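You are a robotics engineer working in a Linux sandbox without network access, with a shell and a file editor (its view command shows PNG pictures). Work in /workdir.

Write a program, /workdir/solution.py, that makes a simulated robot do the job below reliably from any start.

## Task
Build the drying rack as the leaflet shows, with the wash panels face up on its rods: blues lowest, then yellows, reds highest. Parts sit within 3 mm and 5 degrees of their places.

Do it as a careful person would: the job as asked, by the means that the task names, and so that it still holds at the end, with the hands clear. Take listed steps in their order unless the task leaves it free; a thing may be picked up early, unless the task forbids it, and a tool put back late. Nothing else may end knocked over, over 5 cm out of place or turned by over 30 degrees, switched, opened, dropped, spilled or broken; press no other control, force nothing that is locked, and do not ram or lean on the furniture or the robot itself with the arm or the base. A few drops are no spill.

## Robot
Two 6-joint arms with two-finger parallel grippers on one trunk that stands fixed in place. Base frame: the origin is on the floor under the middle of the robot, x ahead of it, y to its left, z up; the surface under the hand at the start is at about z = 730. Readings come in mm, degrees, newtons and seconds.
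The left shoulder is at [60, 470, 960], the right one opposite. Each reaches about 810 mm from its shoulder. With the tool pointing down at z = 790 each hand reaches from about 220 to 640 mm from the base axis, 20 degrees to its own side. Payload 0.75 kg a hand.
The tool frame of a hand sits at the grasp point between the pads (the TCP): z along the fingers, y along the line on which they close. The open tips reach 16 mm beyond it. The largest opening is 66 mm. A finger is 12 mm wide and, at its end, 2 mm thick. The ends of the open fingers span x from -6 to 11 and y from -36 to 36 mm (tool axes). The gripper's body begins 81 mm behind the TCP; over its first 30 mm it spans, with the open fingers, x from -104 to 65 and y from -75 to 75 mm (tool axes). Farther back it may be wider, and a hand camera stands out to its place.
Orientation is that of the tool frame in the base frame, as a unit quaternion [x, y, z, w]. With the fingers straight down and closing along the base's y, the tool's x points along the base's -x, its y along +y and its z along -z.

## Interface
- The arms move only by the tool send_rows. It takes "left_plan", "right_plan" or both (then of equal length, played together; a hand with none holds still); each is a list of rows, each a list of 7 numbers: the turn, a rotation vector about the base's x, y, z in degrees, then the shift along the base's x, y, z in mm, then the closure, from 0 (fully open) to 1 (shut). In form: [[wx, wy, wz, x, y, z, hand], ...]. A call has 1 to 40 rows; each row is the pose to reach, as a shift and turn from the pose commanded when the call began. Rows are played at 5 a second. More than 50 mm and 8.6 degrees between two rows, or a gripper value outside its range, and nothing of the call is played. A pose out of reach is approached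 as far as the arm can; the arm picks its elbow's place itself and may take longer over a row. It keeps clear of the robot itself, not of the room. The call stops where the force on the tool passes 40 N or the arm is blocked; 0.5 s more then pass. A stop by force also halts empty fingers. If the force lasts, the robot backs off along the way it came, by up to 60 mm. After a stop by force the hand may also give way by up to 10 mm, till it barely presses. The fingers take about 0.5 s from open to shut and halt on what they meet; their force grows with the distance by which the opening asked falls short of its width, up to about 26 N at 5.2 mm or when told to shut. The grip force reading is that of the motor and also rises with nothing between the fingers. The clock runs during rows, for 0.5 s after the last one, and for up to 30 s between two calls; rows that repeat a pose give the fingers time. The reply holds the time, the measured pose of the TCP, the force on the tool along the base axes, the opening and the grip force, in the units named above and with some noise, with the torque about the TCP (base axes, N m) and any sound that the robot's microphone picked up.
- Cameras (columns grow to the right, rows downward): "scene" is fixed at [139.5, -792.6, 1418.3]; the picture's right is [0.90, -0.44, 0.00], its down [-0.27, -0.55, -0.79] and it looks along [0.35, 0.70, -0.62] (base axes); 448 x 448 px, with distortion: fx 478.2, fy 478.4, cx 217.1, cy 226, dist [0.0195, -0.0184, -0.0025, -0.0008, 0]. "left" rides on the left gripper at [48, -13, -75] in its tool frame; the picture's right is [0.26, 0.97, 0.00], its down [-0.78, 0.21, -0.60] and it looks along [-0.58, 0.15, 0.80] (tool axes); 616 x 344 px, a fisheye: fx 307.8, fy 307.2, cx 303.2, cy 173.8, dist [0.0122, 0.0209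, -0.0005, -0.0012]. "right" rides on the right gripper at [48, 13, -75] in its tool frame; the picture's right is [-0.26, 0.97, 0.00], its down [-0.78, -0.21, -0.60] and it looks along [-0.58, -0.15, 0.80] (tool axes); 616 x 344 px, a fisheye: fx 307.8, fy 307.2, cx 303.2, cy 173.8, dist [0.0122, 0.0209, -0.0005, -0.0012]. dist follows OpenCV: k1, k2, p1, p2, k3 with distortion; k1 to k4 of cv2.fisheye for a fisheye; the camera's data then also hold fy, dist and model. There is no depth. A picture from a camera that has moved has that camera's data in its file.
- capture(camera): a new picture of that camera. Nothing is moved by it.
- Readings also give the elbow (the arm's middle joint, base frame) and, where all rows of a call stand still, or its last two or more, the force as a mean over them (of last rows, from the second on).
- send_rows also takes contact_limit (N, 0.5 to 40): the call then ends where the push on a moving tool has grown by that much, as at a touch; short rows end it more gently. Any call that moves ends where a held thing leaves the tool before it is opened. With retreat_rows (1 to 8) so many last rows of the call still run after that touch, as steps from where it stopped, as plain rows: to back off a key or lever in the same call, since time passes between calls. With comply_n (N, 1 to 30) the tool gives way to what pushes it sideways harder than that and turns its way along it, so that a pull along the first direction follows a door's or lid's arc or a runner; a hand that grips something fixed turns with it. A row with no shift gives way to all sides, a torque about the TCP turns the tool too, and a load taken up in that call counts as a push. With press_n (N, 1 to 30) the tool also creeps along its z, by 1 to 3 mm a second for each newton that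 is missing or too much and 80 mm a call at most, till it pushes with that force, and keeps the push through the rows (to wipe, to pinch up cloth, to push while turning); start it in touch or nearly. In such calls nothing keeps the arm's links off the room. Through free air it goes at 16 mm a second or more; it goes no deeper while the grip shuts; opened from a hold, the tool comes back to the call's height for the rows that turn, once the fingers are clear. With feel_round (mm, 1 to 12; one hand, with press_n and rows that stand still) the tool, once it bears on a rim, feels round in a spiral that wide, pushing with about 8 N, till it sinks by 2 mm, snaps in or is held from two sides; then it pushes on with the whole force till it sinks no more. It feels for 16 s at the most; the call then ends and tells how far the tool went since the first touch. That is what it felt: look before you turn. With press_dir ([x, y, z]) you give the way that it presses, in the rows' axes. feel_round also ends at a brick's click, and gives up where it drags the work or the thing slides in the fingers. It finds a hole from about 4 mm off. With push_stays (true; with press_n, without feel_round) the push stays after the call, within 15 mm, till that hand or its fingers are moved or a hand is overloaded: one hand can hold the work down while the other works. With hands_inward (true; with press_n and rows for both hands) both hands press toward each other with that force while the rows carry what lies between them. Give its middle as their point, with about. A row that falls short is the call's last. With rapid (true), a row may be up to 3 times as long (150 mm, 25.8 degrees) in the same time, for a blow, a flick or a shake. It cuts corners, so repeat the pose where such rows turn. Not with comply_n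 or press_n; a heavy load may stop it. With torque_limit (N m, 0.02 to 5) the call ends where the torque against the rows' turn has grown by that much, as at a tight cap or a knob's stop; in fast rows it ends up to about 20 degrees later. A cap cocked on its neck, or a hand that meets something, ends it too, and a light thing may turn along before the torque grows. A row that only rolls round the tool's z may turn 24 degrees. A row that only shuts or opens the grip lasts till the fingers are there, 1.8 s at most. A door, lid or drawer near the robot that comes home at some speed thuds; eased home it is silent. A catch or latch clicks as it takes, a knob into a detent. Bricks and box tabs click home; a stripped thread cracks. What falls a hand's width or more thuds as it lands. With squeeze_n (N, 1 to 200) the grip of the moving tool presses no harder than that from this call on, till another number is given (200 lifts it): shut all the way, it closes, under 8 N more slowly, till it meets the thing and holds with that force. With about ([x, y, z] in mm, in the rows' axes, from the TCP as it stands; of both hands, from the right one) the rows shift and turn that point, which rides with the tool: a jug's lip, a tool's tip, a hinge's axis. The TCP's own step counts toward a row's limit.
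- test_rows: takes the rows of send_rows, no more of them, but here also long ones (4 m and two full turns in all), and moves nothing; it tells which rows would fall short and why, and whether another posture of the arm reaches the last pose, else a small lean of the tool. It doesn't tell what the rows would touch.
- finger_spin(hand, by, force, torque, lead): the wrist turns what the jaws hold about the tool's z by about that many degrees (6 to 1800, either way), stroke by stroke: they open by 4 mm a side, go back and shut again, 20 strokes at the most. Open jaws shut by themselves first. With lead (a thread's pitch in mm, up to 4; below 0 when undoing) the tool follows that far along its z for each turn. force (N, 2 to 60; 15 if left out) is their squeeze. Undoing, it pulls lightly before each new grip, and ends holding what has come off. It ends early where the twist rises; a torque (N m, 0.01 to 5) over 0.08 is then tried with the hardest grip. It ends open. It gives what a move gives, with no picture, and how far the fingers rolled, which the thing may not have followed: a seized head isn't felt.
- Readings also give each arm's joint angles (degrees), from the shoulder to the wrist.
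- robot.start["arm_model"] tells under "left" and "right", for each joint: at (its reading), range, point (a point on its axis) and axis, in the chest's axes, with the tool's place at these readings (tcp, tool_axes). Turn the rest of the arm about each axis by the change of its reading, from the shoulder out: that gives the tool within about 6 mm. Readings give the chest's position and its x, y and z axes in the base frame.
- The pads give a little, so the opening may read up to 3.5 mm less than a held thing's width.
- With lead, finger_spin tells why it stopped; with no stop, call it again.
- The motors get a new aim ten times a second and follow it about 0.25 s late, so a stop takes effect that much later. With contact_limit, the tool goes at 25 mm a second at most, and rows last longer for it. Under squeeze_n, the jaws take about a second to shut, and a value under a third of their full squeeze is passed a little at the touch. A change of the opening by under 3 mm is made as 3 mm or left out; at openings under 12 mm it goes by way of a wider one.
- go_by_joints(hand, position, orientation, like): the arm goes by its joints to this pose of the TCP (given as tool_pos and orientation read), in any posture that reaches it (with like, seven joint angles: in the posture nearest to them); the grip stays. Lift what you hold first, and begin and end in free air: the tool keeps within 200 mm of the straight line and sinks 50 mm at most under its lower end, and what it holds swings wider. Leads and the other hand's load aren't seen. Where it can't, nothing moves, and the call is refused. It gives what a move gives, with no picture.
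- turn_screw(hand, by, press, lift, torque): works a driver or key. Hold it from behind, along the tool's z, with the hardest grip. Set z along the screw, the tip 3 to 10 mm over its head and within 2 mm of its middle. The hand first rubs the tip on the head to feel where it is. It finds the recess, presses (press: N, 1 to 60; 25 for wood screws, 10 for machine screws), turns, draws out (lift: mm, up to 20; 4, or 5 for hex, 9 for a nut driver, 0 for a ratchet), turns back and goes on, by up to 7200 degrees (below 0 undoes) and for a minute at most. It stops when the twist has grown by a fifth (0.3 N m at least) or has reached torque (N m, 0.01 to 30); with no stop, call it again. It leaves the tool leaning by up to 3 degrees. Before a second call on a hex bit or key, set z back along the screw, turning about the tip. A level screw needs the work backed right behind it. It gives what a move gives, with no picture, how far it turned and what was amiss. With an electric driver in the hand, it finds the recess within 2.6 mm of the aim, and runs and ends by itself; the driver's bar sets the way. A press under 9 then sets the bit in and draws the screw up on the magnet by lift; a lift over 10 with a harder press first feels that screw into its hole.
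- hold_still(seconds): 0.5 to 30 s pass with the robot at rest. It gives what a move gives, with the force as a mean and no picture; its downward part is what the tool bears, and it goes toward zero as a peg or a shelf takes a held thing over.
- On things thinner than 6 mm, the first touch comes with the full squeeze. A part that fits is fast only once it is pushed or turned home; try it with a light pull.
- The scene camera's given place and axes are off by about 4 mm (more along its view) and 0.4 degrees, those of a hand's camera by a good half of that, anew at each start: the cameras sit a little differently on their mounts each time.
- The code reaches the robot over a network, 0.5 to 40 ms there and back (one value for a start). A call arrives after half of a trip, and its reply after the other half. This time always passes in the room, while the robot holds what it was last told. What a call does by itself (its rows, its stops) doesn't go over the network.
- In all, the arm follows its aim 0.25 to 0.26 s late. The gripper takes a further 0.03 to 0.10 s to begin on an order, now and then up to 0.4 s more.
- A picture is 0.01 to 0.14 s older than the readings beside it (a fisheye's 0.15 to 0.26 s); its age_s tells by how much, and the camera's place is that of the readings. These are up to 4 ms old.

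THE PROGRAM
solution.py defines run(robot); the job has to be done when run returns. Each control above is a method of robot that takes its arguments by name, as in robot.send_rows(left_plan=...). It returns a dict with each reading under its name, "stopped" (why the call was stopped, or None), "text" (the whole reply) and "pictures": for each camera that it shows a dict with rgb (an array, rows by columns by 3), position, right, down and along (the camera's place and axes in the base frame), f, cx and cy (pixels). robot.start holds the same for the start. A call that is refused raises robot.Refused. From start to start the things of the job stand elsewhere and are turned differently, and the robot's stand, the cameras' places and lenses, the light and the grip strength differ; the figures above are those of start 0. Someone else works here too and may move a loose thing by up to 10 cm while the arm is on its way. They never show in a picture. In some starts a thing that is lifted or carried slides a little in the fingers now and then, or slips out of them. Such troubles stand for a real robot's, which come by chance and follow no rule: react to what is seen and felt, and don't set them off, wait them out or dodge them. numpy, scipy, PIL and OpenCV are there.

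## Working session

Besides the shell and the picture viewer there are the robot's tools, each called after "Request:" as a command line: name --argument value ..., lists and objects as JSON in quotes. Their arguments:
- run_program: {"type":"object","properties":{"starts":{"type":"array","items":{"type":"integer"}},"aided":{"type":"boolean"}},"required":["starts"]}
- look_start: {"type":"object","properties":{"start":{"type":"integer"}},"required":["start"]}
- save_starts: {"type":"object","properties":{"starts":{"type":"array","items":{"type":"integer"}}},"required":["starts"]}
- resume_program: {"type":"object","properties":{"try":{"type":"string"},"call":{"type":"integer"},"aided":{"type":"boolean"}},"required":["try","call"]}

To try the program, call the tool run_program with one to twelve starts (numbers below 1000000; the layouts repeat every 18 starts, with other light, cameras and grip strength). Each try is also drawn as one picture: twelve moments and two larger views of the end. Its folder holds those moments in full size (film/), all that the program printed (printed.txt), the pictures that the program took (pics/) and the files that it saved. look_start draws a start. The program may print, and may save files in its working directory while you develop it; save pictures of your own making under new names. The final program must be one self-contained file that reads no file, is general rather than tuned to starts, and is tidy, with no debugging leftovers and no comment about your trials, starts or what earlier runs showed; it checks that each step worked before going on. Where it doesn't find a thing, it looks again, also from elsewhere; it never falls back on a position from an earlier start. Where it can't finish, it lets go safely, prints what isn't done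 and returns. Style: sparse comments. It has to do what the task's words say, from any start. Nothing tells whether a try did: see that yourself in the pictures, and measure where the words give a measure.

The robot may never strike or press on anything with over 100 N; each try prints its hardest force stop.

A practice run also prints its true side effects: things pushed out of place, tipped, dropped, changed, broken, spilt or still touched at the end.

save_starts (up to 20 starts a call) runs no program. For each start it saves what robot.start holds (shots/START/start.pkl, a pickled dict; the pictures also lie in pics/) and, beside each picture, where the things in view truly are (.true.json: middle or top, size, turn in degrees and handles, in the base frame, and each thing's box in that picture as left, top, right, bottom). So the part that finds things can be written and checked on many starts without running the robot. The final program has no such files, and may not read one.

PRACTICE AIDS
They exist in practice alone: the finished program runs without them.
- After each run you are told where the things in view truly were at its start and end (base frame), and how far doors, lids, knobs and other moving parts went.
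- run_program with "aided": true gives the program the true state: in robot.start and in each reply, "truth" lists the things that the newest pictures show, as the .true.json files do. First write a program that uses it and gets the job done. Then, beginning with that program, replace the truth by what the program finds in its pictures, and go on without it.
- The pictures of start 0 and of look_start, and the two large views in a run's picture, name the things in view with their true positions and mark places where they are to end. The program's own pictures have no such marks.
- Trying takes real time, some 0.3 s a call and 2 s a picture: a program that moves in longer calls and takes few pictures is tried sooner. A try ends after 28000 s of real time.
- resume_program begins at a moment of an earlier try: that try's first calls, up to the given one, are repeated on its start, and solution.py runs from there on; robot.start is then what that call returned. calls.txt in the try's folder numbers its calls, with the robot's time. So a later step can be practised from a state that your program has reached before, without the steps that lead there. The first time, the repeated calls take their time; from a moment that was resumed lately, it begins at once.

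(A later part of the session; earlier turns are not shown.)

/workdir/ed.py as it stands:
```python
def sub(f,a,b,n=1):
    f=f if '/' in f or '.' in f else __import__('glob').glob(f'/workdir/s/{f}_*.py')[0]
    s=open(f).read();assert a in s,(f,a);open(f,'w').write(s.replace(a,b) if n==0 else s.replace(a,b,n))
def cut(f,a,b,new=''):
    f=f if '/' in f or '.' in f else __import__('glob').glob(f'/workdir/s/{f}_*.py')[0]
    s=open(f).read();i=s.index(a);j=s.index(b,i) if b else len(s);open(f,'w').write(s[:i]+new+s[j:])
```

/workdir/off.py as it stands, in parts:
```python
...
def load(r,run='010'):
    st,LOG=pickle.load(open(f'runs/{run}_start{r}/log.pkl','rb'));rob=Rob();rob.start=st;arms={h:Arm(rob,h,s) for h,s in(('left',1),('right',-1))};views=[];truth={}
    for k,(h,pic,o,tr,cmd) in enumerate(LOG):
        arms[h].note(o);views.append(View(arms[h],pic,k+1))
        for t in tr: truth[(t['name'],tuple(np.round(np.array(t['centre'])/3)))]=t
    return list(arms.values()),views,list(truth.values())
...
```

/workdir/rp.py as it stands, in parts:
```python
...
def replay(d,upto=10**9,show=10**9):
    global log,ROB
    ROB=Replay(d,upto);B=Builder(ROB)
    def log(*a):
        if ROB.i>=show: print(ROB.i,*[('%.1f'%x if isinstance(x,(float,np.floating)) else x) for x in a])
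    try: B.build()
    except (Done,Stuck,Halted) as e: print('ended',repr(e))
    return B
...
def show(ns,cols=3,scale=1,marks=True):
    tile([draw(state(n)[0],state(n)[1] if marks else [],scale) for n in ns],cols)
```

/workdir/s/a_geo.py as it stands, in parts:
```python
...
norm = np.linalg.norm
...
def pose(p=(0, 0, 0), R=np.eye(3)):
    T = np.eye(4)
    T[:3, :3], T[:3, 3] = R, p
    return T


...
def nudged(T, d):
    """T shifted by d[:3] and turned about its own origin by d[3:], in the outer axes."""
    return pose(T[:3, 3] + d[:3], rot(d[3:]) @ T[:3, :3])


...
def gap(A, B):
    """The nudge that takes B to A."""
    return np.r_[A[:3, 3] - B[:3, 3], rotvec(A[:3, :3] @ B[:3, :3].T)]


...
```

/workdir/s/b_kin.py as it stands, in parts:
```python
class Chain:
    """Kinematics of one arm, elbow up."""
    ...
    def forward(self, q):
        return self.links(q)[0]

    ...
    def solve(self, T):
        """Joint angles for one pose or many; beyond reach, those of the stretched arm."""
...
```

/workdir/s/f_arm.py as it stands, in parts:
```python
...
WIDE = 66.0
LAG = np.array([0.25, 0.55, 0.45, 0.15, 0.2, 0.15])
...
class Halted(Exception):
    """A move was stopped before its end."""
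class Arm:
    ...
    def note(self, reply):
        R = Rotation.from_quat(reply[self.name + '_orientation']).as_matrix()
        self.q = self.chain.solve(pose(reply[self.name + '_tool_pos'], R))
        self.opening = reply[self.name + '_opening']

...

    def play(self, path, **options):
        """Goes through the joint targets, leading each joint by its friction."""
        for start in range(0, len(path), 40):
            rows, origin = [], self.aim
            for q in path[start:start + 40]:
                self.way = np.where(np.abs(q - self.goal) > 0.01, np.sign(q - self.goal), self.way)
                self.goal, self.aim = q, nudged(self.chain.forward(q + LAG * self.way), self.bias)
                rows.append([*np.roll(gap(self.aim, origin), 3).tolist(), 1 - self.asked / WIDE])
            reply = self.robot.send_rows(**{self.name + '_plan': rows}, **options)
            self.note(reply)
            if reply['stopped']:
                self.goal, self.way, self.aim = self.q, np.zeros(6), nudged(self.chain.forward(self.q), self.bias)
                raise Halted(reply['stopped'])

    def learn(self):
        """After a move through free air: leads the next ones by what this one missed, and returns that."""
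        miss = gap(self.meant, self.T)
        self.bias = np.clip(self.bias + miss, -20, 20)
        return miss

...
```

Request:
run_program --starts '[0]'

```text
start 0: the program ran to its end; ended at 271 s after 138 calls; force stops 0; side effects: none; picture: runs/011_start0/film.png
truly, at the start (base frame, mm): notched side middle [525.0, 120.0, 765.0], turned -90.0 degrees; rack rod middle [300.0, 240.0, 754.0], turned -90.0 degrees; ultramarine wash panel middle [364.0, -330.0, 753.0], turned -90.0 degrees; notched side middle [525.0, 168.0, 765.0], turned -90.0 degrees; rack rod middle [340.0, 240.0, 754.0], turned -90.0 degrees; phthalo blue wash panel middle [516.0, -245.0, 753.0], turned -90.0 degrees; notched side middle [525.0, 216.0, 765.0], turned -90.0 degrees; rack rod middle [380.0, 240.0, 754.0], turned -90.0 degrees; gamboge wash panel middle [364.0, -415.0, 753.0], turned -90.0 degrees; notched side middle [525.0, 264.0, 765.0], turned -90.0 degrees; rack rod middle [420.0, 240.0, 754.0], turned -90.0 degrees; lemon yellow wash panel middle [516.0, -330.0, 753.0], turned -90.0 degrees; notched side middle [562.0, 307.0, 765.0], turned 83.0 degrees; rack rod middle [300.0, -45.0, 754.0], turned -90.0 degrees; scarlet wash panel middle [516.0, -415.0, 753.0], turned -90.0 degrees; notched side middle [477.0, 426.0, 738.0], turned 6.0 degrees
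truly, at the end (base frame, mm): notched side middle [525.0, 120.0, 765.0], turned -90.0 degrees; rack rod middle [300.0, 240.0, 754.0], turned -90.0 degrees; ultramarine wash panel middle [364.0, -330.0, 753.0], turned -90.0 degrees; notched side middle [525.0, 168.0, 765.0], turned -90.0 degrees; rack rod middle [340.0, 240.0, 754.0], turned -90.0 degrees; phthalo blue wash panel middle [516.0, -245.0, 753.0], turned -90.0 degrees; notched side middle [525.0, 216.0, 765.0], turned -90.0 degrees; rack rod middle [380.0, 240.0, 754.0], turned -90.0 degrees; gamboge wash panel middle [364.0, -415.0, 753.0], turned -90.0 degrees; notched side middle [502.0, 266.0, 765.0], turned -93.0 degrees; rack rod middle [420.0, 240.0, 754.0], turned -90.0 degrees; lemon yellow wash panel middle [516.0, -330.0, 753.0], turned -90.0 degrees; notched side middle [504.0, 45.0, 783.0], turned 90.0 degrees; rack rod middle [300.0, -45.0, 754.0], turned -90.0 degrees; scarlet wash panel middle [516.0, -415.0, 753.0], turned -90.0 degrees; notched side middle [477.0, 426.0, 738.0], turned 6.0 degrees
Not done: stopped in row 6 (left hand): the held thing left the tool; the commanded pose is now the measured one
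```

```bash
cd /workdir && grep -v "found" runs/011_start0/log.txt | cut -c1-170
```

```text
50 calibrate [75.5 85.1]
50 panel ultramarine 240.2 [ 370.6 -327.2  753.5]
50 panel gamboge 41.5 [ 370.8 -412.   753.5]
50 panel scarlet 6.2 [ 522.8 -411.7  753.6]
50 panel phthalo 194.8 [ 522.4 -242.   753.6]
50 panel rose 342.3 [ 370.4 -242.4  753.6]
50 panel lemon 58.8 [ 522.4 -326.8  753.5]
50 plan the left side, 18 mm up 7.5 left from [566.2 309.7 760. ] grasp [-14.    0.   35.1   0.  -22.    0. ] 38
53   look 25 [ 0.1 -0.3  0.6 -0.1 -0.  -0.1] [0. 0. 0.]
53   seen side [77.8 75.4] [79. 59.] [ 0.1  0.1 -0.1 -0.   0.1 -0.1]
55   settle [ 0.3 -0.5 -0.  -0.   0.3 -0.3]
56   down [ 2.3 -0.3  2.2 -0.2 -0.6  0.3]
58   settle [-0.6  1.4  1.5  0.1 -0.1  0.1]
59   settle [ 0.3 -1.2 -0.9  0.1 -0.1 -0. ]
60   settle [ 0.9 -0.2  0.9 -0.2  0.   0.2]
61   down [ 1.7 -0.6  0.6 -0.3 -0.5  0.1]
62   gripped 14.9 [ 1.8 -0.8  1.1 -0.2 -0.6  0.2]
64   look 26 [ 0.3  0.1  1.  -0.  -0.1 -0. ] [0. 0. 0.]
64   in hand [68.2 90.3] [42. 29.] [-0.3  0.1  0.6  0.3 -0.1  0.1]
66   look 27 [ 0.2 -0.3  0.2  0.  -0.1  0. ] [ 0.5 -0.2  0.2]
66   in hand [93.2 87.5] [42. 30.] [-0.1  0.   0.6  0.2 -0.2  0.1]
67   settle [-2.7 -3.2 -0.3  0.1 -0.1 -0.5]
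68   settle [-0.8 -0.7  0.2 -0.2 -0.2 -0.3]
69   settle [ 3.3  0.9  1.4 -0.4  0.1  0.1]
70   settle [-1.7  0.8 -1.7  0.5 -0.1 -0. ]
71   settle [-0.7 -0.5  0.8  0.1  0.2  0.2]
72   settle [-1.2 -0.7 -1.2 -0.1  0.1 -0. ]
73   put True [ 1.3 -1.   9.4  0.2 -0.6 -0. ]
74   look 28 [-0.1 -0.1  0.5  0.  -0.   0.1] [-0.2  0.1  0. ]
74   in hand [95.5 78.1] [42. 30.] [-0.   0.2 -0.2 -0.7  0.1  0.2]
75   pressed [ 2.3 -1.3  6.5  0.  -0.9 -0.1]
76   look 29 [-0.1 -0.1  0.5  0.  -0.   0. ] [-0.  0.  0.]
76   in hand [93.2 71.9] [42. 30.] [ 0.4  0.5 -3.1 -1.1  0.4  0.5]
80   look 30 [ 0.  -0.5  0.2  0.  -0.1  0. ] [0.3 0.1 0.4]
80   in hand [78.  79.3] [39. 27.] [ 1.1  0.  -2.  -0.3  0.6 -0.1]
81   settle [-2.   2.  -5.7  0.4  0.6  0. ]
82   settle [ 0.4 -0.4 -0.9  0.3 -0.1  0.1]
83   settle [ 0.4 -0.9 -0.6  0.   0.  -0.1]
84   settle [-0.4  2.3  0.5 -0.1  0.1  0.1]
85   settle [ 0.  -1.8  0.7  0.  -0.1  0. ]
86   settle [ 0.3 -0.4 -0.1 -0.1  0.2  0.1]
87   put True [ 2.8 -1.8 11.7 -0.2 -0.6 -0.2]
88   look 31 [-0.3 -0.3  0.5  0.  -0.   0.1] [-0.3  0.6  0.1]
88   in hand [88.1 90.9] [40. 31.] [-0.6  0.2  0.8 -0.1  0.2 -0.4]
89   pressed [ 4.4 -2.4  8.  -0.3 -1.  -0.2]
90   look 32 [-0.1 -0.4  0.3  0.  -0.   0.1] [-0.1  0.2  0.1]
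90   in hand [54.8 37.8] [40. 35.] [ 1.   0.5 -0.3 -0.1  0.8 -0.2]
94   look 33 [-0.1 -0.3  0.1  0.   0.   0. ] [-0.3 -0.1  0. ]
94   in hand [29.3 36.7] [39. 28.] [-0.5 -0.6 -0.4  1.2 -1.2 -0.6]
95   settle [ -2.5   3.3 -10.8   0.9   0.6  -0.2]
96   settle [ 0.6 -1.6  1.3 -0.1 -0.2  0.1]
97   settle [-0.4  1.1 -3.5  0.2  0.6 -0.1]
98   settle [ 0.4 -0.9  3.2 -0.3 -0.5  0.2]
99   settle [-0.1  1.7 -2.4  0.1  0.2 -0.1]
100   settle [-1.4 -1.8 -0.2  0.3 -0.1 -0.2]
101   put True [ 0.9 -0.1  6.2  0.  -0.7 -0.2]
102   look 34 [-0.1 -0.2  0.4  0.   0.   0.1] [ 0.  -0.1  0. ]
102   in hand [58.1 40. ] [41. 33.] [ 0.4  0.1 -0.6  0.5  1.4 -0.3]
103   pressed [ 2.2 -0.3  4.1 -0.  -1.1 -0.2]
104   look 35 [-0.2 -0.2  0.4  0.1  0.   0.1] [0.  0.1 0.1]
104   in hand [54.5 30.6] [42. 34.] [ 0.1  0.3 -1.1 -0.7 -0.5  0.2]
108   look 36 [ 0.7 -0.9  0.2 -0.1 -0.1 -0. ] [-0.5  0.3 -0. ]
108   in hand [58.1 59.5] [41. 35.] [ 0.6 -0.2 -2.5  0.3  1.2 -0.2]
109   settle [-3.   1.5 -6.9  0.9  0.4 -0.3]
110   settle [ 0.9  1.5 -2.5 -0.   0.3  0.1]
111   settle [ 0.1 -1.4  1.2 -0.1 -0.   0. ]
112   settle [ 0.4  2.  -1.4  0.1  0.1  0. ]
113   settle [-0.7 -1.1 -0.3  0.2 -0.1  0.1]
114   settle [ 0.8  0.   0.1 -0.  -0.   0.1]
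115   put True [ 1.3 -0.2 -1.1 -0.2 -0.4 -0. ]
116   look 37 [ 0.  -0.1  0.6  0.1  0.   0. ] [-0.1 -0.4 -0. ]
116   in hand [65.1 44.4] [41. 34.] [ 0.  -0.1 -0.2  0.5  2.  -0.5]
117   pressed [ 1.4 -0.1 -2.5  0.1 -0.3  0.2]
118   look 38 [ 0.  -0.3  0.1  0.1  0.1  0. ] [ 0.1 -0.3 -0. ]
118   in hand [60.6 54.1] [31. 35.] [ 0.2  0.2 -1.   0.1 -0.3  0.2]
123   look 39 [-0.2 -0.1  0.2  0.1  0.  -0.1] [ 0.8 -0.3 -0.4]
123   seen side [93.7 86.9] [77. 59.] [ 0.4 -0.2 -0.  -0.  -0.1 -0.3]
123   placed [ 0.3  0.5 -0.  -0.  -0.1 -0.2]
123 plan the right side, 18 mm up 14.3 left from [529.6 266.7 760. ] grasp [-14.    0.   35.1   0.  -22.    0. ] 38
125   look 40 [ 0.2  0.1  0.7  0.  -0.1 -0. ] [-0.4 -0.6  0.1]
125   seen side [95.8 85. ] [69. 58.] [-0.  -0.1  0.   0.1  0.   0.1]
127   settle [ 0.3  4.3 -1.1  0.2 -0.1  0.4]
128   settle [-0.6 -0.5  0.5 -0.1  0.1 -0.1]
129   down [ 1.  -0.5 -1.4 -0.   0.   0. ]
130   gripped 15.2 [ 0.8 -1.  -0.4 -0.1 -0.1 -0.1]
132   look 41 [ 0.3  0.1  0.8 -0.  -0.2 -0. ] [0. 0. 0.]
132   in hand [70.5 80. ] [42. 28.] [-0.4 -0.2  0.4  0.7 -0.5  0.3]
133 STOPPED stopped in row 6 (left hand): the held thing left the tool; the commanded pose is now the measured one
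138 cpu 42.8
```

```bash
cd /workdir && cat > t11.py <<'E'
exec(open('off.py').read())
np.set_printoptions(precision=2,suppress=True,linewidth=220)
st,rec=pickle.load(open(f'runs/{sys.argv[1]}/rec.pkl','rb'));h='left';ch=Chain(st['arm_model'][h],st['chest position'])
P=lambda o:pose(o[h+'_tool_pos'],Rotation.from_quat(o[h+'_orientation']).as_matrix())
cmd=P(st)
for i,(n,k,o) in enumerate(rec,1):
    if n!='send_rows' or h+'_plan' not in k: continue
    Ts=[nudged(cmd,np.roll(r[:6],3)) for r in k[h+'_plan']];cmd=Ts[-1]
    q=ch.solve(np.array(Ts));r=ch.solve(P(o))
    if int(sys.argv[2])<=i<=int(sys.argv[3]): print(i,len(Ts),'q',q[-1].round(1),'last move',(q[-1]-q[max(-len(q),-6)]).round(1),'lag',q[-1]-r,'F',o[h+'_force'])
E
python t11.py 011_start0 54 117 | cut -c1-190
```

```text
54 6 q [-18.8  31.8  96.1   7.6  32.6 -19.7] last move [-0.   2.6  1.8  1.2 -3.9 -1.4] lag [-0.03  0.83 -0.41  2.09  0.09 -2.36] F [0.4, -0.3, 0.8]
55 9 q [-18.7  33.7  96.3   8.6  30.7 -20.8] last move [ 0.8  2.   1.6  1.  -1.6 -1.1] lag [ 0.03  0.97 -0.8   1.53  0.6  -1.63] F [0.5, -0.5, 0.5]
56 6 q [-18.7  36.9  96.1   9.2  28.  -21.4] last move [-0.   2.4  0.2  1.  -2.5 -1.1] lag [ 0.04  0.78 -0.85  2.1   0.27 -2.47] F [-0.8, -0.5, 1.2]
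57 5 q [-18.7  32.8  95.    7.7  31.6 -19.8] last move [-0.  -2.2 -0.2 -0.9  2.4  1. ] lag [-0.05 -0.76 -1.17  1.91  0.11 -1.57] F [-1.2, -0.3, -1.8]
58 10 q [-18.7  33.9  95.9   8.   31.2 -20.1] last move [ 0.8  1.9  1.6  1.  -1.6 -1. ] lag [ 0.11  0.62 -0.45  1.85  0.52 -1.9 ] F [1.0, -0.5, 0.6]
59 10 q [-18.6  33.6  96.3   8.2  31.1 -20.2] last move [ 0.8  1.9  1.7  1.  -1.6 -1. ] lag [-0.07  0.8  -0.51  2.22  0.33 -2.33] F [0.7, -0.7, 1.1]
60 10 q [-18.8  33.7  96.2   8.6  30.9 -20.7] last move [ 0.8  2.   1.6  1.  -1.6 -1.1] lag [-0.02  0.8  -0.75  1.93  0.51 -2.25] F [-0.6, -0.8, 0.3]
61 6 q [-18.7  36.7  96.2   9.6  27.9 -22. ] last move [-0.   2.4  0.2  1.  -2.5 -1.1] lag [ 0.01  0.76 -0.7   2.16 -0.01 -2.69] F [-0.8, 0.2, 1.2]
62 5 q [-18.7  36.7  96.2   9.6  27.9 -22. ] last move [0. 0. 0. 0. 0. 0.] lag [-0.07  0.69 -0.68  2.52 -0.03 -3.07] F [-3.6, 0.5, 3.1]
63 5 q [-18.7  32.1  94.9   7.4  32.8 -19.4] last move [ 0.  -2.7 -0.3 -1.4  3.4  1.7] lag [-0.1  -0.72 -1.57  1.84  0.73 -1.65] F [-1.0, -0.3, -2.3]
65 20 q [-48.9  52.6  55.   16.6  62.3 -56.4] last move [ 0.   3.2  4.5  1.1 -6.9 -2.5] lag [ 0.09  0.85 -1.64  0.07  1.31 -0.37] F [0.2, -0.3, 0.4]
67 9 q [-48.   53.2  55.4  15.9  61.  -56.8] last move [ 0.8  1.9  1.8  0.9 -1.4 -0.9] lag [ 0.17  0.92 -1.7   0.18  1.35 -0.27] F [-0.2, 0.1, -0.2]
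68 10 q [-48.5  53.4  55.2  16.   61.1 -56.7] last move [ 0.8  1.8  1.8  0.9 -1.5 -1. ] lag [ 0.06  0.69 -1.25  0.27  0.89 -0.3 ] F [1.7, -1.0, 0.5]
69 10 q [-48.6  53.1  55.7  16.1  60.6 -56.7] last move [ 0.8  1.9  1.8  0.9 -1.5 -1. ] lag [ 0.48  0.71 -1.6  -0.19  0.81  0.23] F [-1.5, 2.3, -1.4]
70 10 q [-48.2  53.2  55.3  15.7  60.6 -56.2] last move [ 0.8  1.8  1.9  0.9 -1.5 -0.9] lag [ 0.27  0.72 -1.26  0.29  0.91 -0.13] F [0.2, 0.8, 1.6]
71 10 q [-48.4  53.2  55.7  16.1  60.6 -56.5] last move [ 0.8  1.9  1.8  0.9 -1.5 -1. ] lag [ 0.18  0.83 -1.66  0.19  1.45 -0.21] F [-0.6, 1.2, 0.5]
72 10 q [-48.4  53.3  55.3  16.1  61.2 -56.7] last move [ 0.8  1.8  1.9  0.9 -1.5 -1. ] lag [ 0.08  0.86 -1.47  0.18  1.23 -0.41] F [-0.4, -0.5, 0.0]
73 7 q [-48.6  54.8  56.   16.4  59.1 -57.6] last move [ 0.   1.   0.3  0.3 -1.2 -0.5] lag [ 0.23  1.8  -0.79 -0.26 -0.14 -0.55] F [-6.7, 5.7, 13.4]
75 4 q [-48.6  55.7  55.   16.6  58.3 -57.9] last move [-0.   0.6 -1.   0.2 -0.5 -0.2] lag [ 0.21  2.32 -1.75 -0.36 -0.29 -0.62] F [-10.1, 11.4, 17.2]
77 5 q [-48.6  53.6  54.8  16.1  59.8 -57.2] last move [ 0.  -0.8 -0.1 -0.2  0.8  0.3] lag [ 0.08  0.26 -2.02 -0.51  1.31  0.06] F [-0.8, 1.3, 3.3]
78 5 q [-48.6  51.   53.6  15.4  63.3 -55.8] last move [-0.  -1.9 -1.  -0.5  2.7  1.1] lag [ 0.03 -1.23 -1.89 -0.19  0.93  0.38] F [-0.1, -0.2, -1.8]
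79 5 q [-48.1  51.1  57.7  15.3  59.  -56.8] last move [ 0.   1.5  0.3  0.4 -0.6 -0.2] lag [ 0.14  0.13 -1.25  0.34  0.79 -0.4 ] F [-1.4, 1.0, -0.2]
81 9 q [-48.1  51.5  59.   16.4  56.  -58.1] last move [ 0.8  1.8  1.9  0.9 -1.5 -1. ] lag [ 0.19  0.33 -0.68  0.01  0.69 -0.26] F [0.4, 0.4, 0.4]
82 10 q [-48.   51.8  59.4  16.1  56.  -58. ] last move [ 0.8  1.9  1.8  0.9 -1.4 -1. ] lag [ 0.1   0.73 -1.27  0.31  1.16 -0.41] F [0.2, -0.3, 0.8]
83 10 q [-48.1  52.2  58.8  16.4  56.5 -58.2] last move [ 0.8  1.9  1.8  0.9 -1.4 -1. ] lag [ 0.08  1.04 -1.76  0.23  1.35 -0.23] F [0.2, -0.7, 0.6]
84 10 q [-48.1  52.5  58.3  16.3  56.7 -58. ] last move [ 0.8  1.9  1.8  0.9 -1.4 -1. ] lag [ 0.24  0.52 -0.85  0.17  0.9  -0.27] F [-0.5, 0.5, 0.9]
85 10 q [-48.   52.   59.3  16.2  56.2 -58. ] last move [ 0.8  1.9  1.8  0.9 -1.4 -1. ] lag [ 0.11  0.76 -1.44  0.19  1.26 -0.29] F [0.4, -0.5, 4.1]
86 10 q [-48.1  52.2  58.7  16.3  56.6 -58. ] last move [ 0.8  1.9  1.8  0.9 -1.4 -1. ] lag [ 0.16  0.89 -1.73 -0.07  1.42 -0.2 ] F [0.0, -0.2, -0.1]
87 7 q [-48.1  53.9  58.8  16.5  54.9 -58.7] last move [ 0.   1.   0.2  0.3 -1.2 -0.5] lag [ 0.16  1.99 -0.88 -0.08  0.15 -0.8 ] F [-7.1, 7.2, 15.8]
89 4 q [-48.1  54.8  58.8  16.8  54.  -59.1] last move [-0.   0.6  0.   0.2 -0.6 -0.3] lag [ 0.13  2.26 -0.63 -0.25 -0.05 -0.84] F [-7.0, 6.7, 17.8]
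91 5 q [-48.1  52.5  58.7  16.2  55.5 -58.3] last move [ 0.  -0.9 -0.  -0.2  0.8  0.4] lag [ 0.04  0.23 -1.09 -0.74  2.09  0.28] F [1.7, -3.5, 4.5]
92 5 q [-48.1  49.9  56.8  15.4  59.  -56.9] last move [-0.  -2.  -0.8 -0.6  2.6  1.1] lag [-0.02 -1.15 -1.95  0.02  0.92  0.24] F [0.1, 0.3, -2.8]
93 3 q [-48.8  50.6  59.   16.8  57.2 -57.6] last move [ 0.   1.2  0.1  0.  -0.2 -0.1] lag [-0.27 -0.22 -1.65  0.01  1.16 -0.34] F [2.3, -2.9, -1.0]
95 9 q [-48.3  51.8  57.2  16.5  58.2 -57.3] last move [ 0.8  1.7  2.1  0.9 -1.5 -1. ] lag [ 0.23  0.42 -0.92  0.17  0.83 -0.27] F [-0.5, 0.7, -0.5]
96 10 q [-48.3  52.5  57.9  16.7  57.9 -57.3] last move [ 0.8  1.9  1.8  0.9 -1.4 -1. ] lag [ 0.11  0.58 -1.42  0.37  1.04 -0.51] F [-1.7, 1.3, -0.9]
97 10 q [-48.4  52.6  57.4  16.9  58.1 -57.5] last move [ 0.8  1.8  1.9  0.9 -1.4 -1. ] lag [ 0.25  0.96 -1.62 -0.11  1.29 -0.01] F [-0.2, -0.4, 0.3]
98 10 q [-48.3  53.1  57.2  16.5  58.3 -57.1] last move [ 0.8  1.9  1.8  0.9 -1.4 -0.9] lag [ 0.17  0.61 -1.42  0.23  1.04 -0.53] F [-0.5, 0.3, 0.8]
99 10 q [-48.3  52.6  57.4  16.7  58.  -57.5] last move [ 0.8  1.8  1.9  0.9 -1.4 -1. ] lag [ 0.32  0.62 -1.02  0.05  0.76 -0.24] F [0.8, -0.3, 0.8]
100 10 q [-48.2  52.7  57.8  16.6  57.8 -57.2] last move [ 0.8  1.9  1.8  0.9 -1.4 -0.9] lag [-0.    0.86 -1.42  0.38  1.18 -0.39] F [-0.2, -1.2, 0.4]
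101 7 q [-48.5  54.5  57.8  17.4  56.4 -58.2] last move [-0.   1.   0.2  0.3 -1.2 -0.5] lag [ 0.08  1.89 -1.61 -0.11  0.73 -0.46] F [-5.1, 4.5, 12.5]
103 4 q [-48.5  55.3  57.9  17.5  55.6 -58.5] last move [ 0.   0.5  0.   0.1 -0.5 -0.2] lag [ 0.11  2.42 -1.58 -0.46  0.45 -0.38] F [-7.9, 7.1, 17.6]
105 5 q [-48.5  53.2  56.7  16.9  57.1 -57.7] last move [ 0.  -0.8 -0.1 -0.2  0.9  0.4] lag [-0.    0.08 -2.04 -0.18  1.1   0.3 ] F [-2.6, 2.9, -0.3]
106 5 q [-48.5  50.5  55.7  16.1  60.6 -56.2] last move [-0.  -2.  -0.8 -0.6  2.6  1.1] lag [ 0.   -1.28 -1.68  0.12  0.92 -0.02] F [-0.5, 0.9, -2.3]
107 5 q [-49.2  51.5  57.8  17.5  58.6 -57.4] last move [ 0.   1.4  0.2  0.1 -0.4 -0.2] lag [-0.24  0.08 -1.8   0.15  1.07 -0.34] F [-0.8, 2.8, -1.3]
109 9 q [-48.8  51.8  59.1  19.4  56.  -59.6] last move [ 0.8  1.7  2.   0.9 -1.4 -1. ] lag [ 0.07  0.46 -1.32  0.31  1.14 -0.24] F [-0.7, 1.1, 1.0]
110 10 q [-48.9  52.3  59.3  19.6  56.1 -59.5] last move [ 0.8  1.8  1.9  0.9 -1.4 -1. ] lag [ 0.32  0.69 -1.35  0.    1.06 -0.05] F [0.5, -0.5, -0.3]
111 10 q [-48.7  52.5  59.3  19.3  56.1 -59.3] last move [ 0.8  1.9  1.8  0.9 -1.4 -1. ] lag [ 0.25  0.77 -1.73 -0.09  1.27 -0.02] F [-1.5, 0.5, 0.1]
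112 10 q [-48.8  52.6  58.9  19.2  56.3 -59.3] last move [ 0.8  1.8  1.9  0.9 -1.4 -1. ] lag [ 0.41  0.72 -1.36 -0.07  1.07  0.01] F [1.2, -0.3, 0.3]
113 10 q [-48.6  52.5  59.3  19.2  56.  -59.3] last move [ 0.8  1.9  1.8  0.9 -1.4 -0.9] lag [ 0.2   0.9  -1.62  0.24  1.33 -0.33] F [0.3, -1.4, -0.4]
114 10 q [-48.8  52.7  59.1  19.6  56.3 -59.6] last move [ 0.8  1.9  1.8  0.9 -1.4 -1. ] lag [ 0.25  1.01 -1.85  0.23  1.41 -0.4 ] F [0.3, -1.9, 0.3]
115 7 q [-48.8  54.4  59.1  20.1  54.6 -60.6] last move [ 0.   1.1  0.2  0.4 -1.2 -0.6] lag [ 0.22  1.23 -1.83 -0.04  1.52 -0.31] F [-0.8, -0.3, 3.7]
117 4 q [-48.8  55.4  58.1  20.4  53.7 -61. ] last move [ 0.   0.6 -0.1  0.2 -0.7 -0.3] lag [ 0.24  1.72 -2.3   0.18  0.36 -0.6 ] F [-9.8, 9.3, 11.6]
```

```bash
cd /workdir && export OMP_NUM_THREADS=1 && cat > t12.py <<'E'
exec(open('rp.py').read())
B=replay('011_start0')
show([27,28,31,37],2,1.5)
E
python t12.py
```

```text
ended Halted('stopped in row 6 (left hand): the held thing left the tool; the commanded pose is now the measured one')
```

View /workdir/v/a.png

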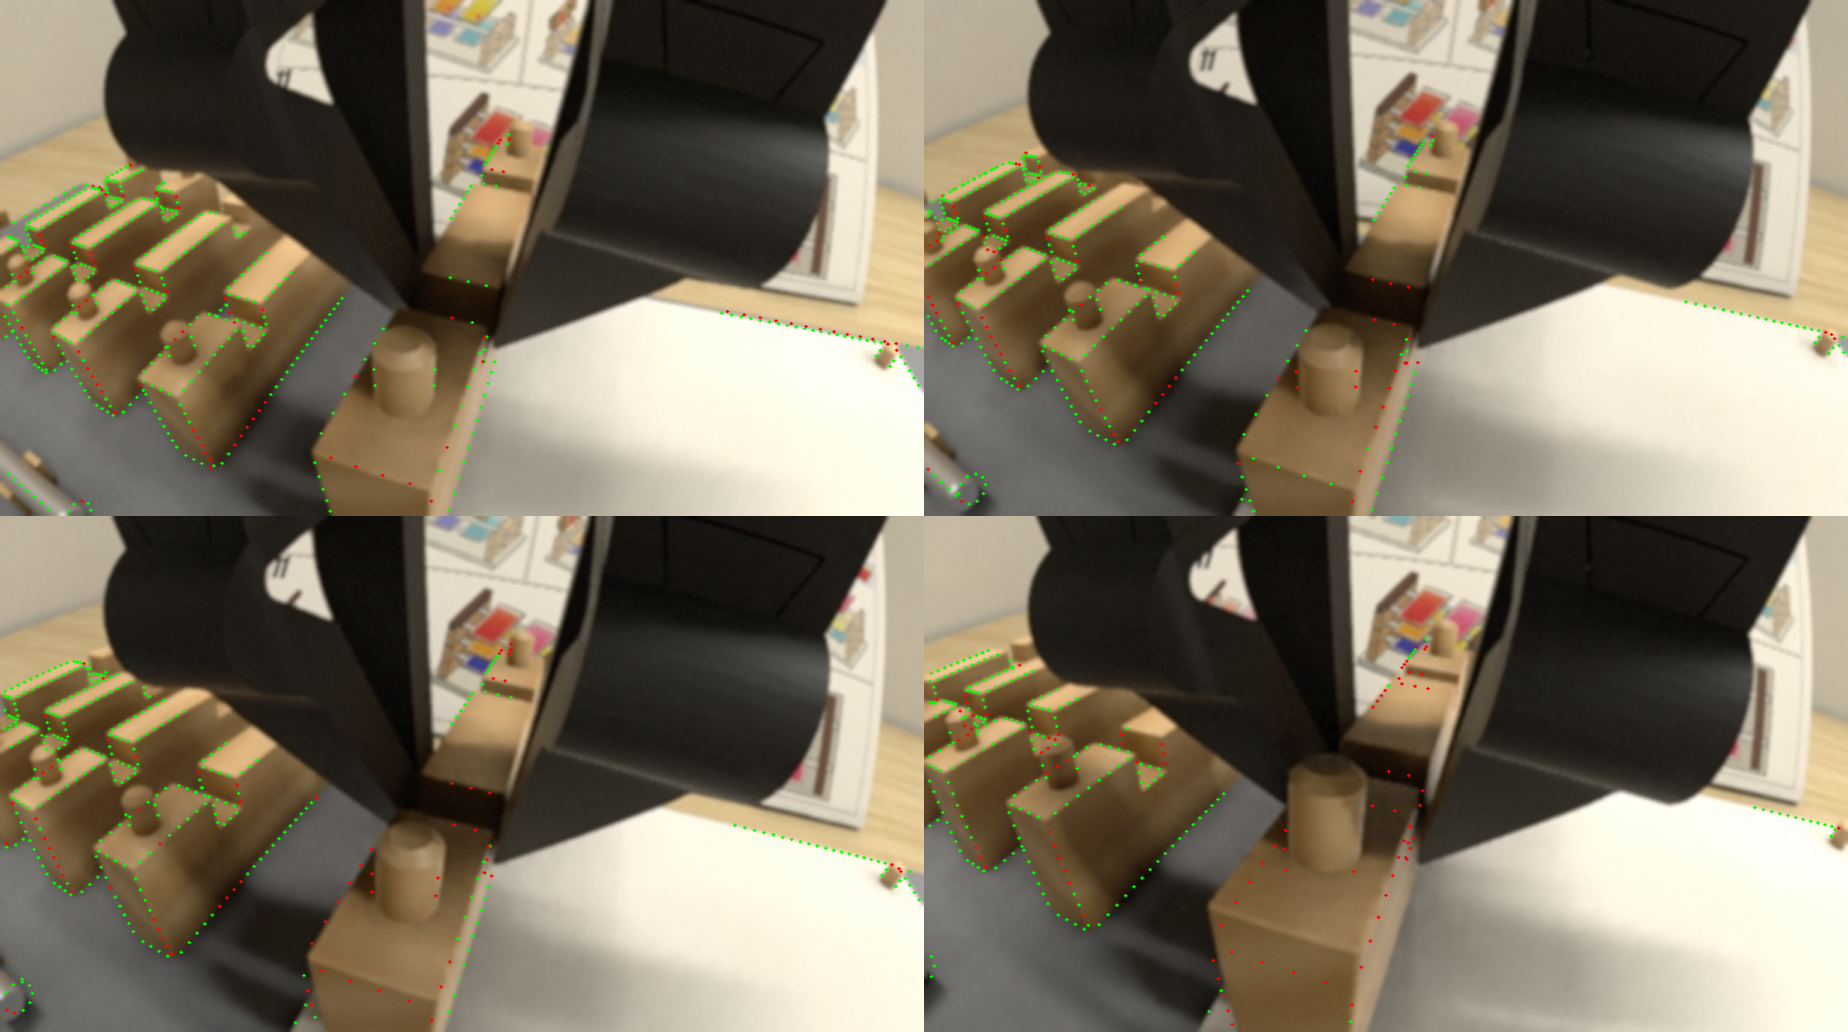

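```bash
cd /workdir && python mk.py dev "
def _run(robot):
    rng=np.random.default_rng(1);R=[]
    for h,sg in(('left',1),('right',-1)):
        arm=Arm(robot,h,sg)
        for T0 in ([hand_pose((490,45,880),0,22),hand_pose((450,230,860),0,12)] if sg>0 else [hand_pose((490,-135,880),0,12)]):
            arm.play(arm.arc(arm.goal,arm.joints(T0),30)+[arm.joints(T0)]*2);arm.learn()
            for amp,n,hold in((1,5,1),(1,1,1),(2,1,1),(2,2,1),(2,4,1),(0.6,1,1)):
                for k in range(8):
                    T=shifted(T0,rng.normal(0,1,3));q=arm.joints(T);travel=q-arm.joints(raised(T,15))
                    start=q-np.where(travel<-0.01,-1,1)*SWING*amp
                    arm.play(arm.arc(arm.goal,start,20)+[start]+list(np.linspace(start,q,n+1))[1:]+[q]*hold)
                    m=gap(arm.meant,arm.T);R.append((h,T0[1,3],amp,n,m,arm.goal.copy(),REC[-1][2][h+'_joint angles']))
        arm.play(arm.arc(arm.goal,arm.joints(mirrored(arm,PARK)),30))
    pickle.dump(R,open('R.pkl','wb'))
"
```

```text
1336 lines
```

Request:
run_program --starts '[3]'

```text
start 3: the program ran to its end; ended at 22 s after 10 calls; force stops 0; side effects: none; picture: runs/012_start3/film.png
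truly, at the start (base frame, mm): notched side middle [625.0, 120.0, 765.0], turned -90.0 degrees; rack rod middle [400.0, 240.0, 754.0], turned -90.0 degrees; ultramarine wash panel middle [464.0, -330.0, 753.0], turned -90.0 degrees; notched side middle [625.0, 168.0, 765.0], turned -90.0 degrees; rack rod middle [440.0, 240.0, 754.0], turned -90.0 degrees; phthalo blue wash panel middle [616.0, -245.0, 753.0], turned -90.0 degrees; notched side middle [625.0, 216.0, 765.0], turned -90.0 degrees; rack rod middle [480.0, 240.0, 754.0], turned -90.0 degrees; gamboge wash panel middle [464.0, -415.0, 753.0], turned -90.0 degrees; notched side middle [625.0, 264.0, 765.0], turned -90.0 degrees; rack rod middle [520.0, 240.0, 754.0], turned -90.0 degrees; lemon yellow wash panel middle [616.0, -330.0, 753.0], turned -90.0 degrees; notched side middle [625.0, 312.0, 765.0], turned -90.0 degrees; rack rod middle [400.0, -45.0, 754.0], turned -90.0 degrees; scarlet wash panel middle [616.0, -415.0, 753.0], turned -90.0 degrees; notched side middle [625.0, 360.0, 765.0], turned -90.0 degrees
truly, at the end (base frame, mm): notched side middle [625.0, 120.0, 765.0], turned -90.0 degrees; rack rod middle [400.0, 240.0, 754.0], turned -90.0 degrees; ultramarine wash panel middle [464.0, -330.0, 753.0], turned -90.0 degrees; notched side middle [625.0, 168.0, 765.0], turned -90.0 degrees; rack rod middle [440.0, 240.0, 754.0], turned -90.0 degrees; phthalo blue wash panel middle [616.0, -245.0, 753.0], turned -90.0 degrees; notched side middle [625.0, 216.0, 765.0], turned -90.0 degrees; rack rod middle [480.0, 240.0, 754.0], turned -90.0 degrees; gamboge wash panel middle [464.0, -415.0, 753.0], turned -90.0 degrees; notched side middle [625.0, 264.0, 765.0], turned -90.0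 degrees; rack rod middle [520.0, 240.0, 754.0], turned -90.0 degrees; lemon yellow wash panel middle [616.0, -330.0, 753.0], turned -90.0 degrees; notched side middle [625.0, 312.0, 765.0], turned -90.0 degrees; rack rod middle [400.0, -45.0, 754.0], turned -90.0 degrees; scarlet wash panel middle [616.0, -415.0, 753.0], turned -90.0 degrees; notched side middle [625.0, 360.0, 765.0], turned -90.0 degrees
=getattr(s.r,n)(**k);REC.append((n,k,_slim(o)))
           ~~~~~~~~~~~~^^
Refused: row 5 steps farther than a row can; nothing moved
```

```bash
cd /workdir && python - <<'E'
from ed import *
cut('f','    def play(','    def learn','''    def play(self, path, **options):
        """Goes through the joint targets, leading each joint by its friction."""
        aims, origin = [], self.aim
        for q in path:
            self.way = np.where(np.abs(q - self.goal) > 0.01, np.sign(q - self.goal), self.way)
            last, self.goal, self.aim = self.aim, q, nudged(self.chain.forward(q + LAG * self.way), self.bias)
            step = gap(self.aim, last)
            count = int(max(norm(step[:3]) / 48, norm(step[3:]) / 8.3)) + 1
            aims += [nudged(last, step * (k + 1) / count) for k in range(count)]
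        for start in range(0, len(aims), 40):
            rows = [[*np.roll(gap(aim, origin), 3).tolist(), 1 - self.asked / WIDE] for aim in aims[start:start + 40]]
            reply = self.robot.send_rows(**{self.name + '_plan': rows}, **options)
            self.note(reply)
            origin = aims[start + len(rows) - 1]
            if reply['stopped']:
                self.goal, self.way, self.aim = self.q, np.zeros(6), nudged(self.chain.forward(self.q), self.bias)
                raise Halted(reply['stopped'])

''')
E
python mk.py dev "
def _run(robot):
    rng=np.random.default_rng(1);R=[]
    for h,sg in(('left',1),('right',-1)):
        arm=Arm(robot,h,sg)
        for T0 in ([hand_pose((490,45,880),0,22),hand_pose((450,230,860),0,12)] if sg>0 else [hand_pose((490,-135,880),0,12)]):
            arm.play(arm.arc(arm.goal,arm.joints(T0),30)+[arm.joints(T0)]*2);arm.learn()
            for amp,n,hold in((1,5,1),(1,1,1),(1.5,1,1),(2,2,1),(2,4,1),(0.5,1,1)):
                for k in range(8):
                    T=shifted(T0,rng.normal(0,1,3));q=arm.joints(T);travel=q-arm.joints(raised(T,15))
                    start=q-np.where(travel<-0.01,-1,1)*SWING*amp
                    arm.play(arm.arc(arm.goal,start,20)+[start]+list(np.linspace(start,q,n+1))[1:]+[q]*hold)
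                    m=gap(arm.meant,arm.T);R.append((h,T0[1,3],amp,n,m,arm.goal.copy(),REC[-1][2][h+'_joint angles']))
        arm.play(arm.arc(arm.goal,arm.joints(mirrored(arm,PARK)),30))
    pickle.dump(R,open('R.pkl','wb'))
"
cat > t13.py <<'E'
import pickle,sys,numpy as np
np.set_printoptions(precision=2,suppress=True,linewidth=200)
R=pickle.load(open(f'runs/{sys.argv[1]}/R.pkl','rb'))
for i in range(0,len(R),8):
    g=R[i:i+8];m=np.array([r[4] for r in g]);sg=np.array([-1,1,1,-1,1,-1]) if g[0][0]=='left' else 1
    d=np.array([r[5]-np.delete(r[6],2)*sg for r in g])
    print(g[0][:4],'mean',m.mean(0)[:3].round(1),'sd',m.std(0,ddof=1),'joint sd',d.std(0,ddof=1))
E
```

```text
1340 lines
```

Request:
run_program --starts '[3]'

```text
start 3: the program ran to its end; ended at 313 s after 149 calls; force stops 0; side effects: none; picture: runs/013_start3/film.png
truly, at the start (base frame, mm): notched side middle [625.0, 120.0, 765.0], turned -90.0 degrees; rack rod middle [400.0, 240.0, 754.0], turned -90.0 degrees; ultramarine wash panel middle [464.0, -330.0, 753.0], turned -90.0 degrees; notched side middle [625.0, 168.0, 765.0], turned -90.0 degrees; rack rod middle [440.0, 240.0, 754.0], turned -90.0 degrees; phthalo blue wash panel middle [616.0, -245.0, 753.0], turned -90.0 degrees; notched side middle [625.0, 216.0, 765.0], turned -90.0 degrees; rack rod middle [480.0, 240.0, 754.0], turned -90.0 degrees; gamboge wash panel middle [464.0, -415.0, 753.0], turned -90.0 degrees; notched side middle [625.0, 264.0, 765.0], turned -90.0 degrees; rack rod middle [520.0, 240.0, 754.0], turned -90.0 degrees; lemon yellow wash panel middle [616.0, -330.0, 753.0], turned -90.0 degrees; notched side middle [625.0, 312.0, 765.0], turned -90.0 degrees; rack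 rod middle [400.0, -45.0, 754.0], turned -90.0 degrees; scarlet wash panel middle [616.0, -415.0, 753.0], turned -90.0 degrees; notched side middle [625.0, 360.0, 765.0], turned -90.0 degrees
truly, at the end (base frame, mm): notched side middle [625.0, 120.0, 765.0], turned -90.0 degrees; rack rod middle [400.0, 240.0, 754.0], turned -90.0 degrees; ultramarine wash panel middle [464.0, -330.0, 753.0], turned -90.0 degrees; notched side middle [625.0, 168.0, 765.0], turned -90.0 degrees; rack rod middle [440.0, 240.0, 754.0], turned -90.0 degrees; phthalo blue wash panel middle [616.0, -245.0, 753.0], turned -90.0 degrees; notched side middle [625.0, 216.0, 765.0], turned -90.0 degrees; rack rod middle [480.0, 240.0, 754.0], turned -90.0 degrees; gamboge wash panel middle [464.0, -415.0, 753.0], turned -90.0 degrees; notched side middle [625.0, 264.0, 765.0], turned -90.0 degrees; rack rod middle [520.0, 240.0, 754.0], turned -90.0 degrees; lemon yellow wash panel middle [616.0, -330.0, 753.0], turned -90.0 degrees; notched side middle [625.0, 312.0, 765.0], turned -90.0 degrees; rack rod middle [400.0, -45.0, 754.0], turned -90.0 degrees; scarlet wash panel middle [616.0, -415.0, 753.0], turned -90.0 degrees; notched side middle [625.0, 360.0, 765.0], turned -90.0 degrees
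```

```bash
cd /workdir && python t13.py 013_start3 | sed 's/np.float64//'
```

```text
('left', (45.0), 1, 5) mean [-0.5  1.3  1.9] sd [1.12 0.43 0.79 0.19 0.09 0.11] joint sd [0.13 0.21 0.26 0.16 0.19 0.12]
('left', (45.0), 1, 1) mean [-2.2 -0.   1.3] sd [1.24 0.66 1.09 0.18 0.08 0.13] joint sd [0.11 0.27 0.6  0.13 0.35 0.18]
('left', (45.0), 1.5, 1) mean [-1.9 -1.1  0.9] sd [1.75 1.8  1.49 0.14 0.13 0.12] joint sd [0.14 0.53 1.02 0.17 0.55 0.26]
('left', (45.0), 2, 2) mean [-2.2 -0.2  1.5] sd [1.15 1.23 1.89 0.07 0.09 0.13] joint sd [0.1  0.42 0.8  0.14 0.46 0.28]
('left', (45.0), 2, 4) mean [-1.   0.7  1.6] sd [1.5  1.21 1.79 0.21 0.16 0.09] joint sd [0.09 0.5  0.94 0.2  0.46 0.24]
('left', (45.0), 0.5, 1) mean [-0.5  1.3  1.5] sd [0.65 2.04 1.13 0.19 0.13 0.12] joint sd [0.19 0.53 0.98 0.12 0.59 0.09]
('left', (230.0), 1, 5) mean [ 1.2 -0.  -1.5] sd [0.53 0.59 0.66 0.12 0.13 0.14] joint sd [0.1  0.14 0.15 0.15 0.11 0.15]
('left', (230.0), 1, 1) mean [ 0.6 -0.3 -1.1] sd [0.73 0.6  0.6  0.14 0.08 0.08] joint sd [0.1  0.14 0.17 0.19 0.17 0.22]
('left', (230.0), 1.5, 1) mean [ 0.  -0.  -0.9] sd [0.93 1.25 1.31 0.05 0.08 0.12] joint sd [0.18 0.19 0.3  0.14 0.24 0.24]
('left', (230.0), 2, 2) mean [ 0.5 -0.7 -1. ] sd [1.81 1.43 1.08 0.15 0.08 0.13] joint sd [0.23 0.26 0.46 0.22 0.3  0.27]
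('left', (230.0), 2, 4) mean [ 0.6 -0.3 -1.8] sd [0.84 0.84 1.13 0.11 0.11 0.09] joint sd [0.14 0.17 0.13 0.14 0.15 0.24]
('left', (230.0), 0.5, 1) mean [1.3 0.5 0.2] sd [1.57 0.95 1.43 0.15 0.14 0.11] joint sd [0.18 0.35 0.46 0.23 0.26 0.29]
('right', (-135.0), 1, 5) mean [0.9 0.7 1.4] sd [0.69 0.96 0.85 0.07 0.06 0.18] joint sd [0.08 0.12 0.27 0.11 0.22 0.16]
('right', (-135.0), 1, 1) mean [0.6 0.4 0.7] sd [0.84 1.43 1.1  0.12 0.14 0.06] joint sd [0.12 0.38 0.63 0.11 0.41 0.14]
('right', (-135.0), 1.5, 1) mean [1.7 0.2 0.1] sd [1.93 0.92 1.85 0.12 0.06 0.14] joint sd [0.17 0.32 0.57 0.14 0.37 0.22]
('right', (-135.0), 2, 2) mean [1.4 0.3 2. ] sd [1.41 1.71 1.11 0.12 0.08 0.1 ] joint sd [0.19 0.35 0.52 0.08 0.29 0.25]
('right', (-135.0), 2, 4) mean [1.8 0.5 1.2] sd [1.23 1.05 0.84 0.16 0.12 0.12] joint sd [0.12 0.22 0.37 0.08 0.23 0.16]
('right', (-135.0), 0.5, 1) mean [-0.   1.6  2.8] sd [1.29 0.89 1.01 0.1  0.14 0.1 ] joint sd [0.14 0.24 0.45 0.14 0.31 0.22]
```

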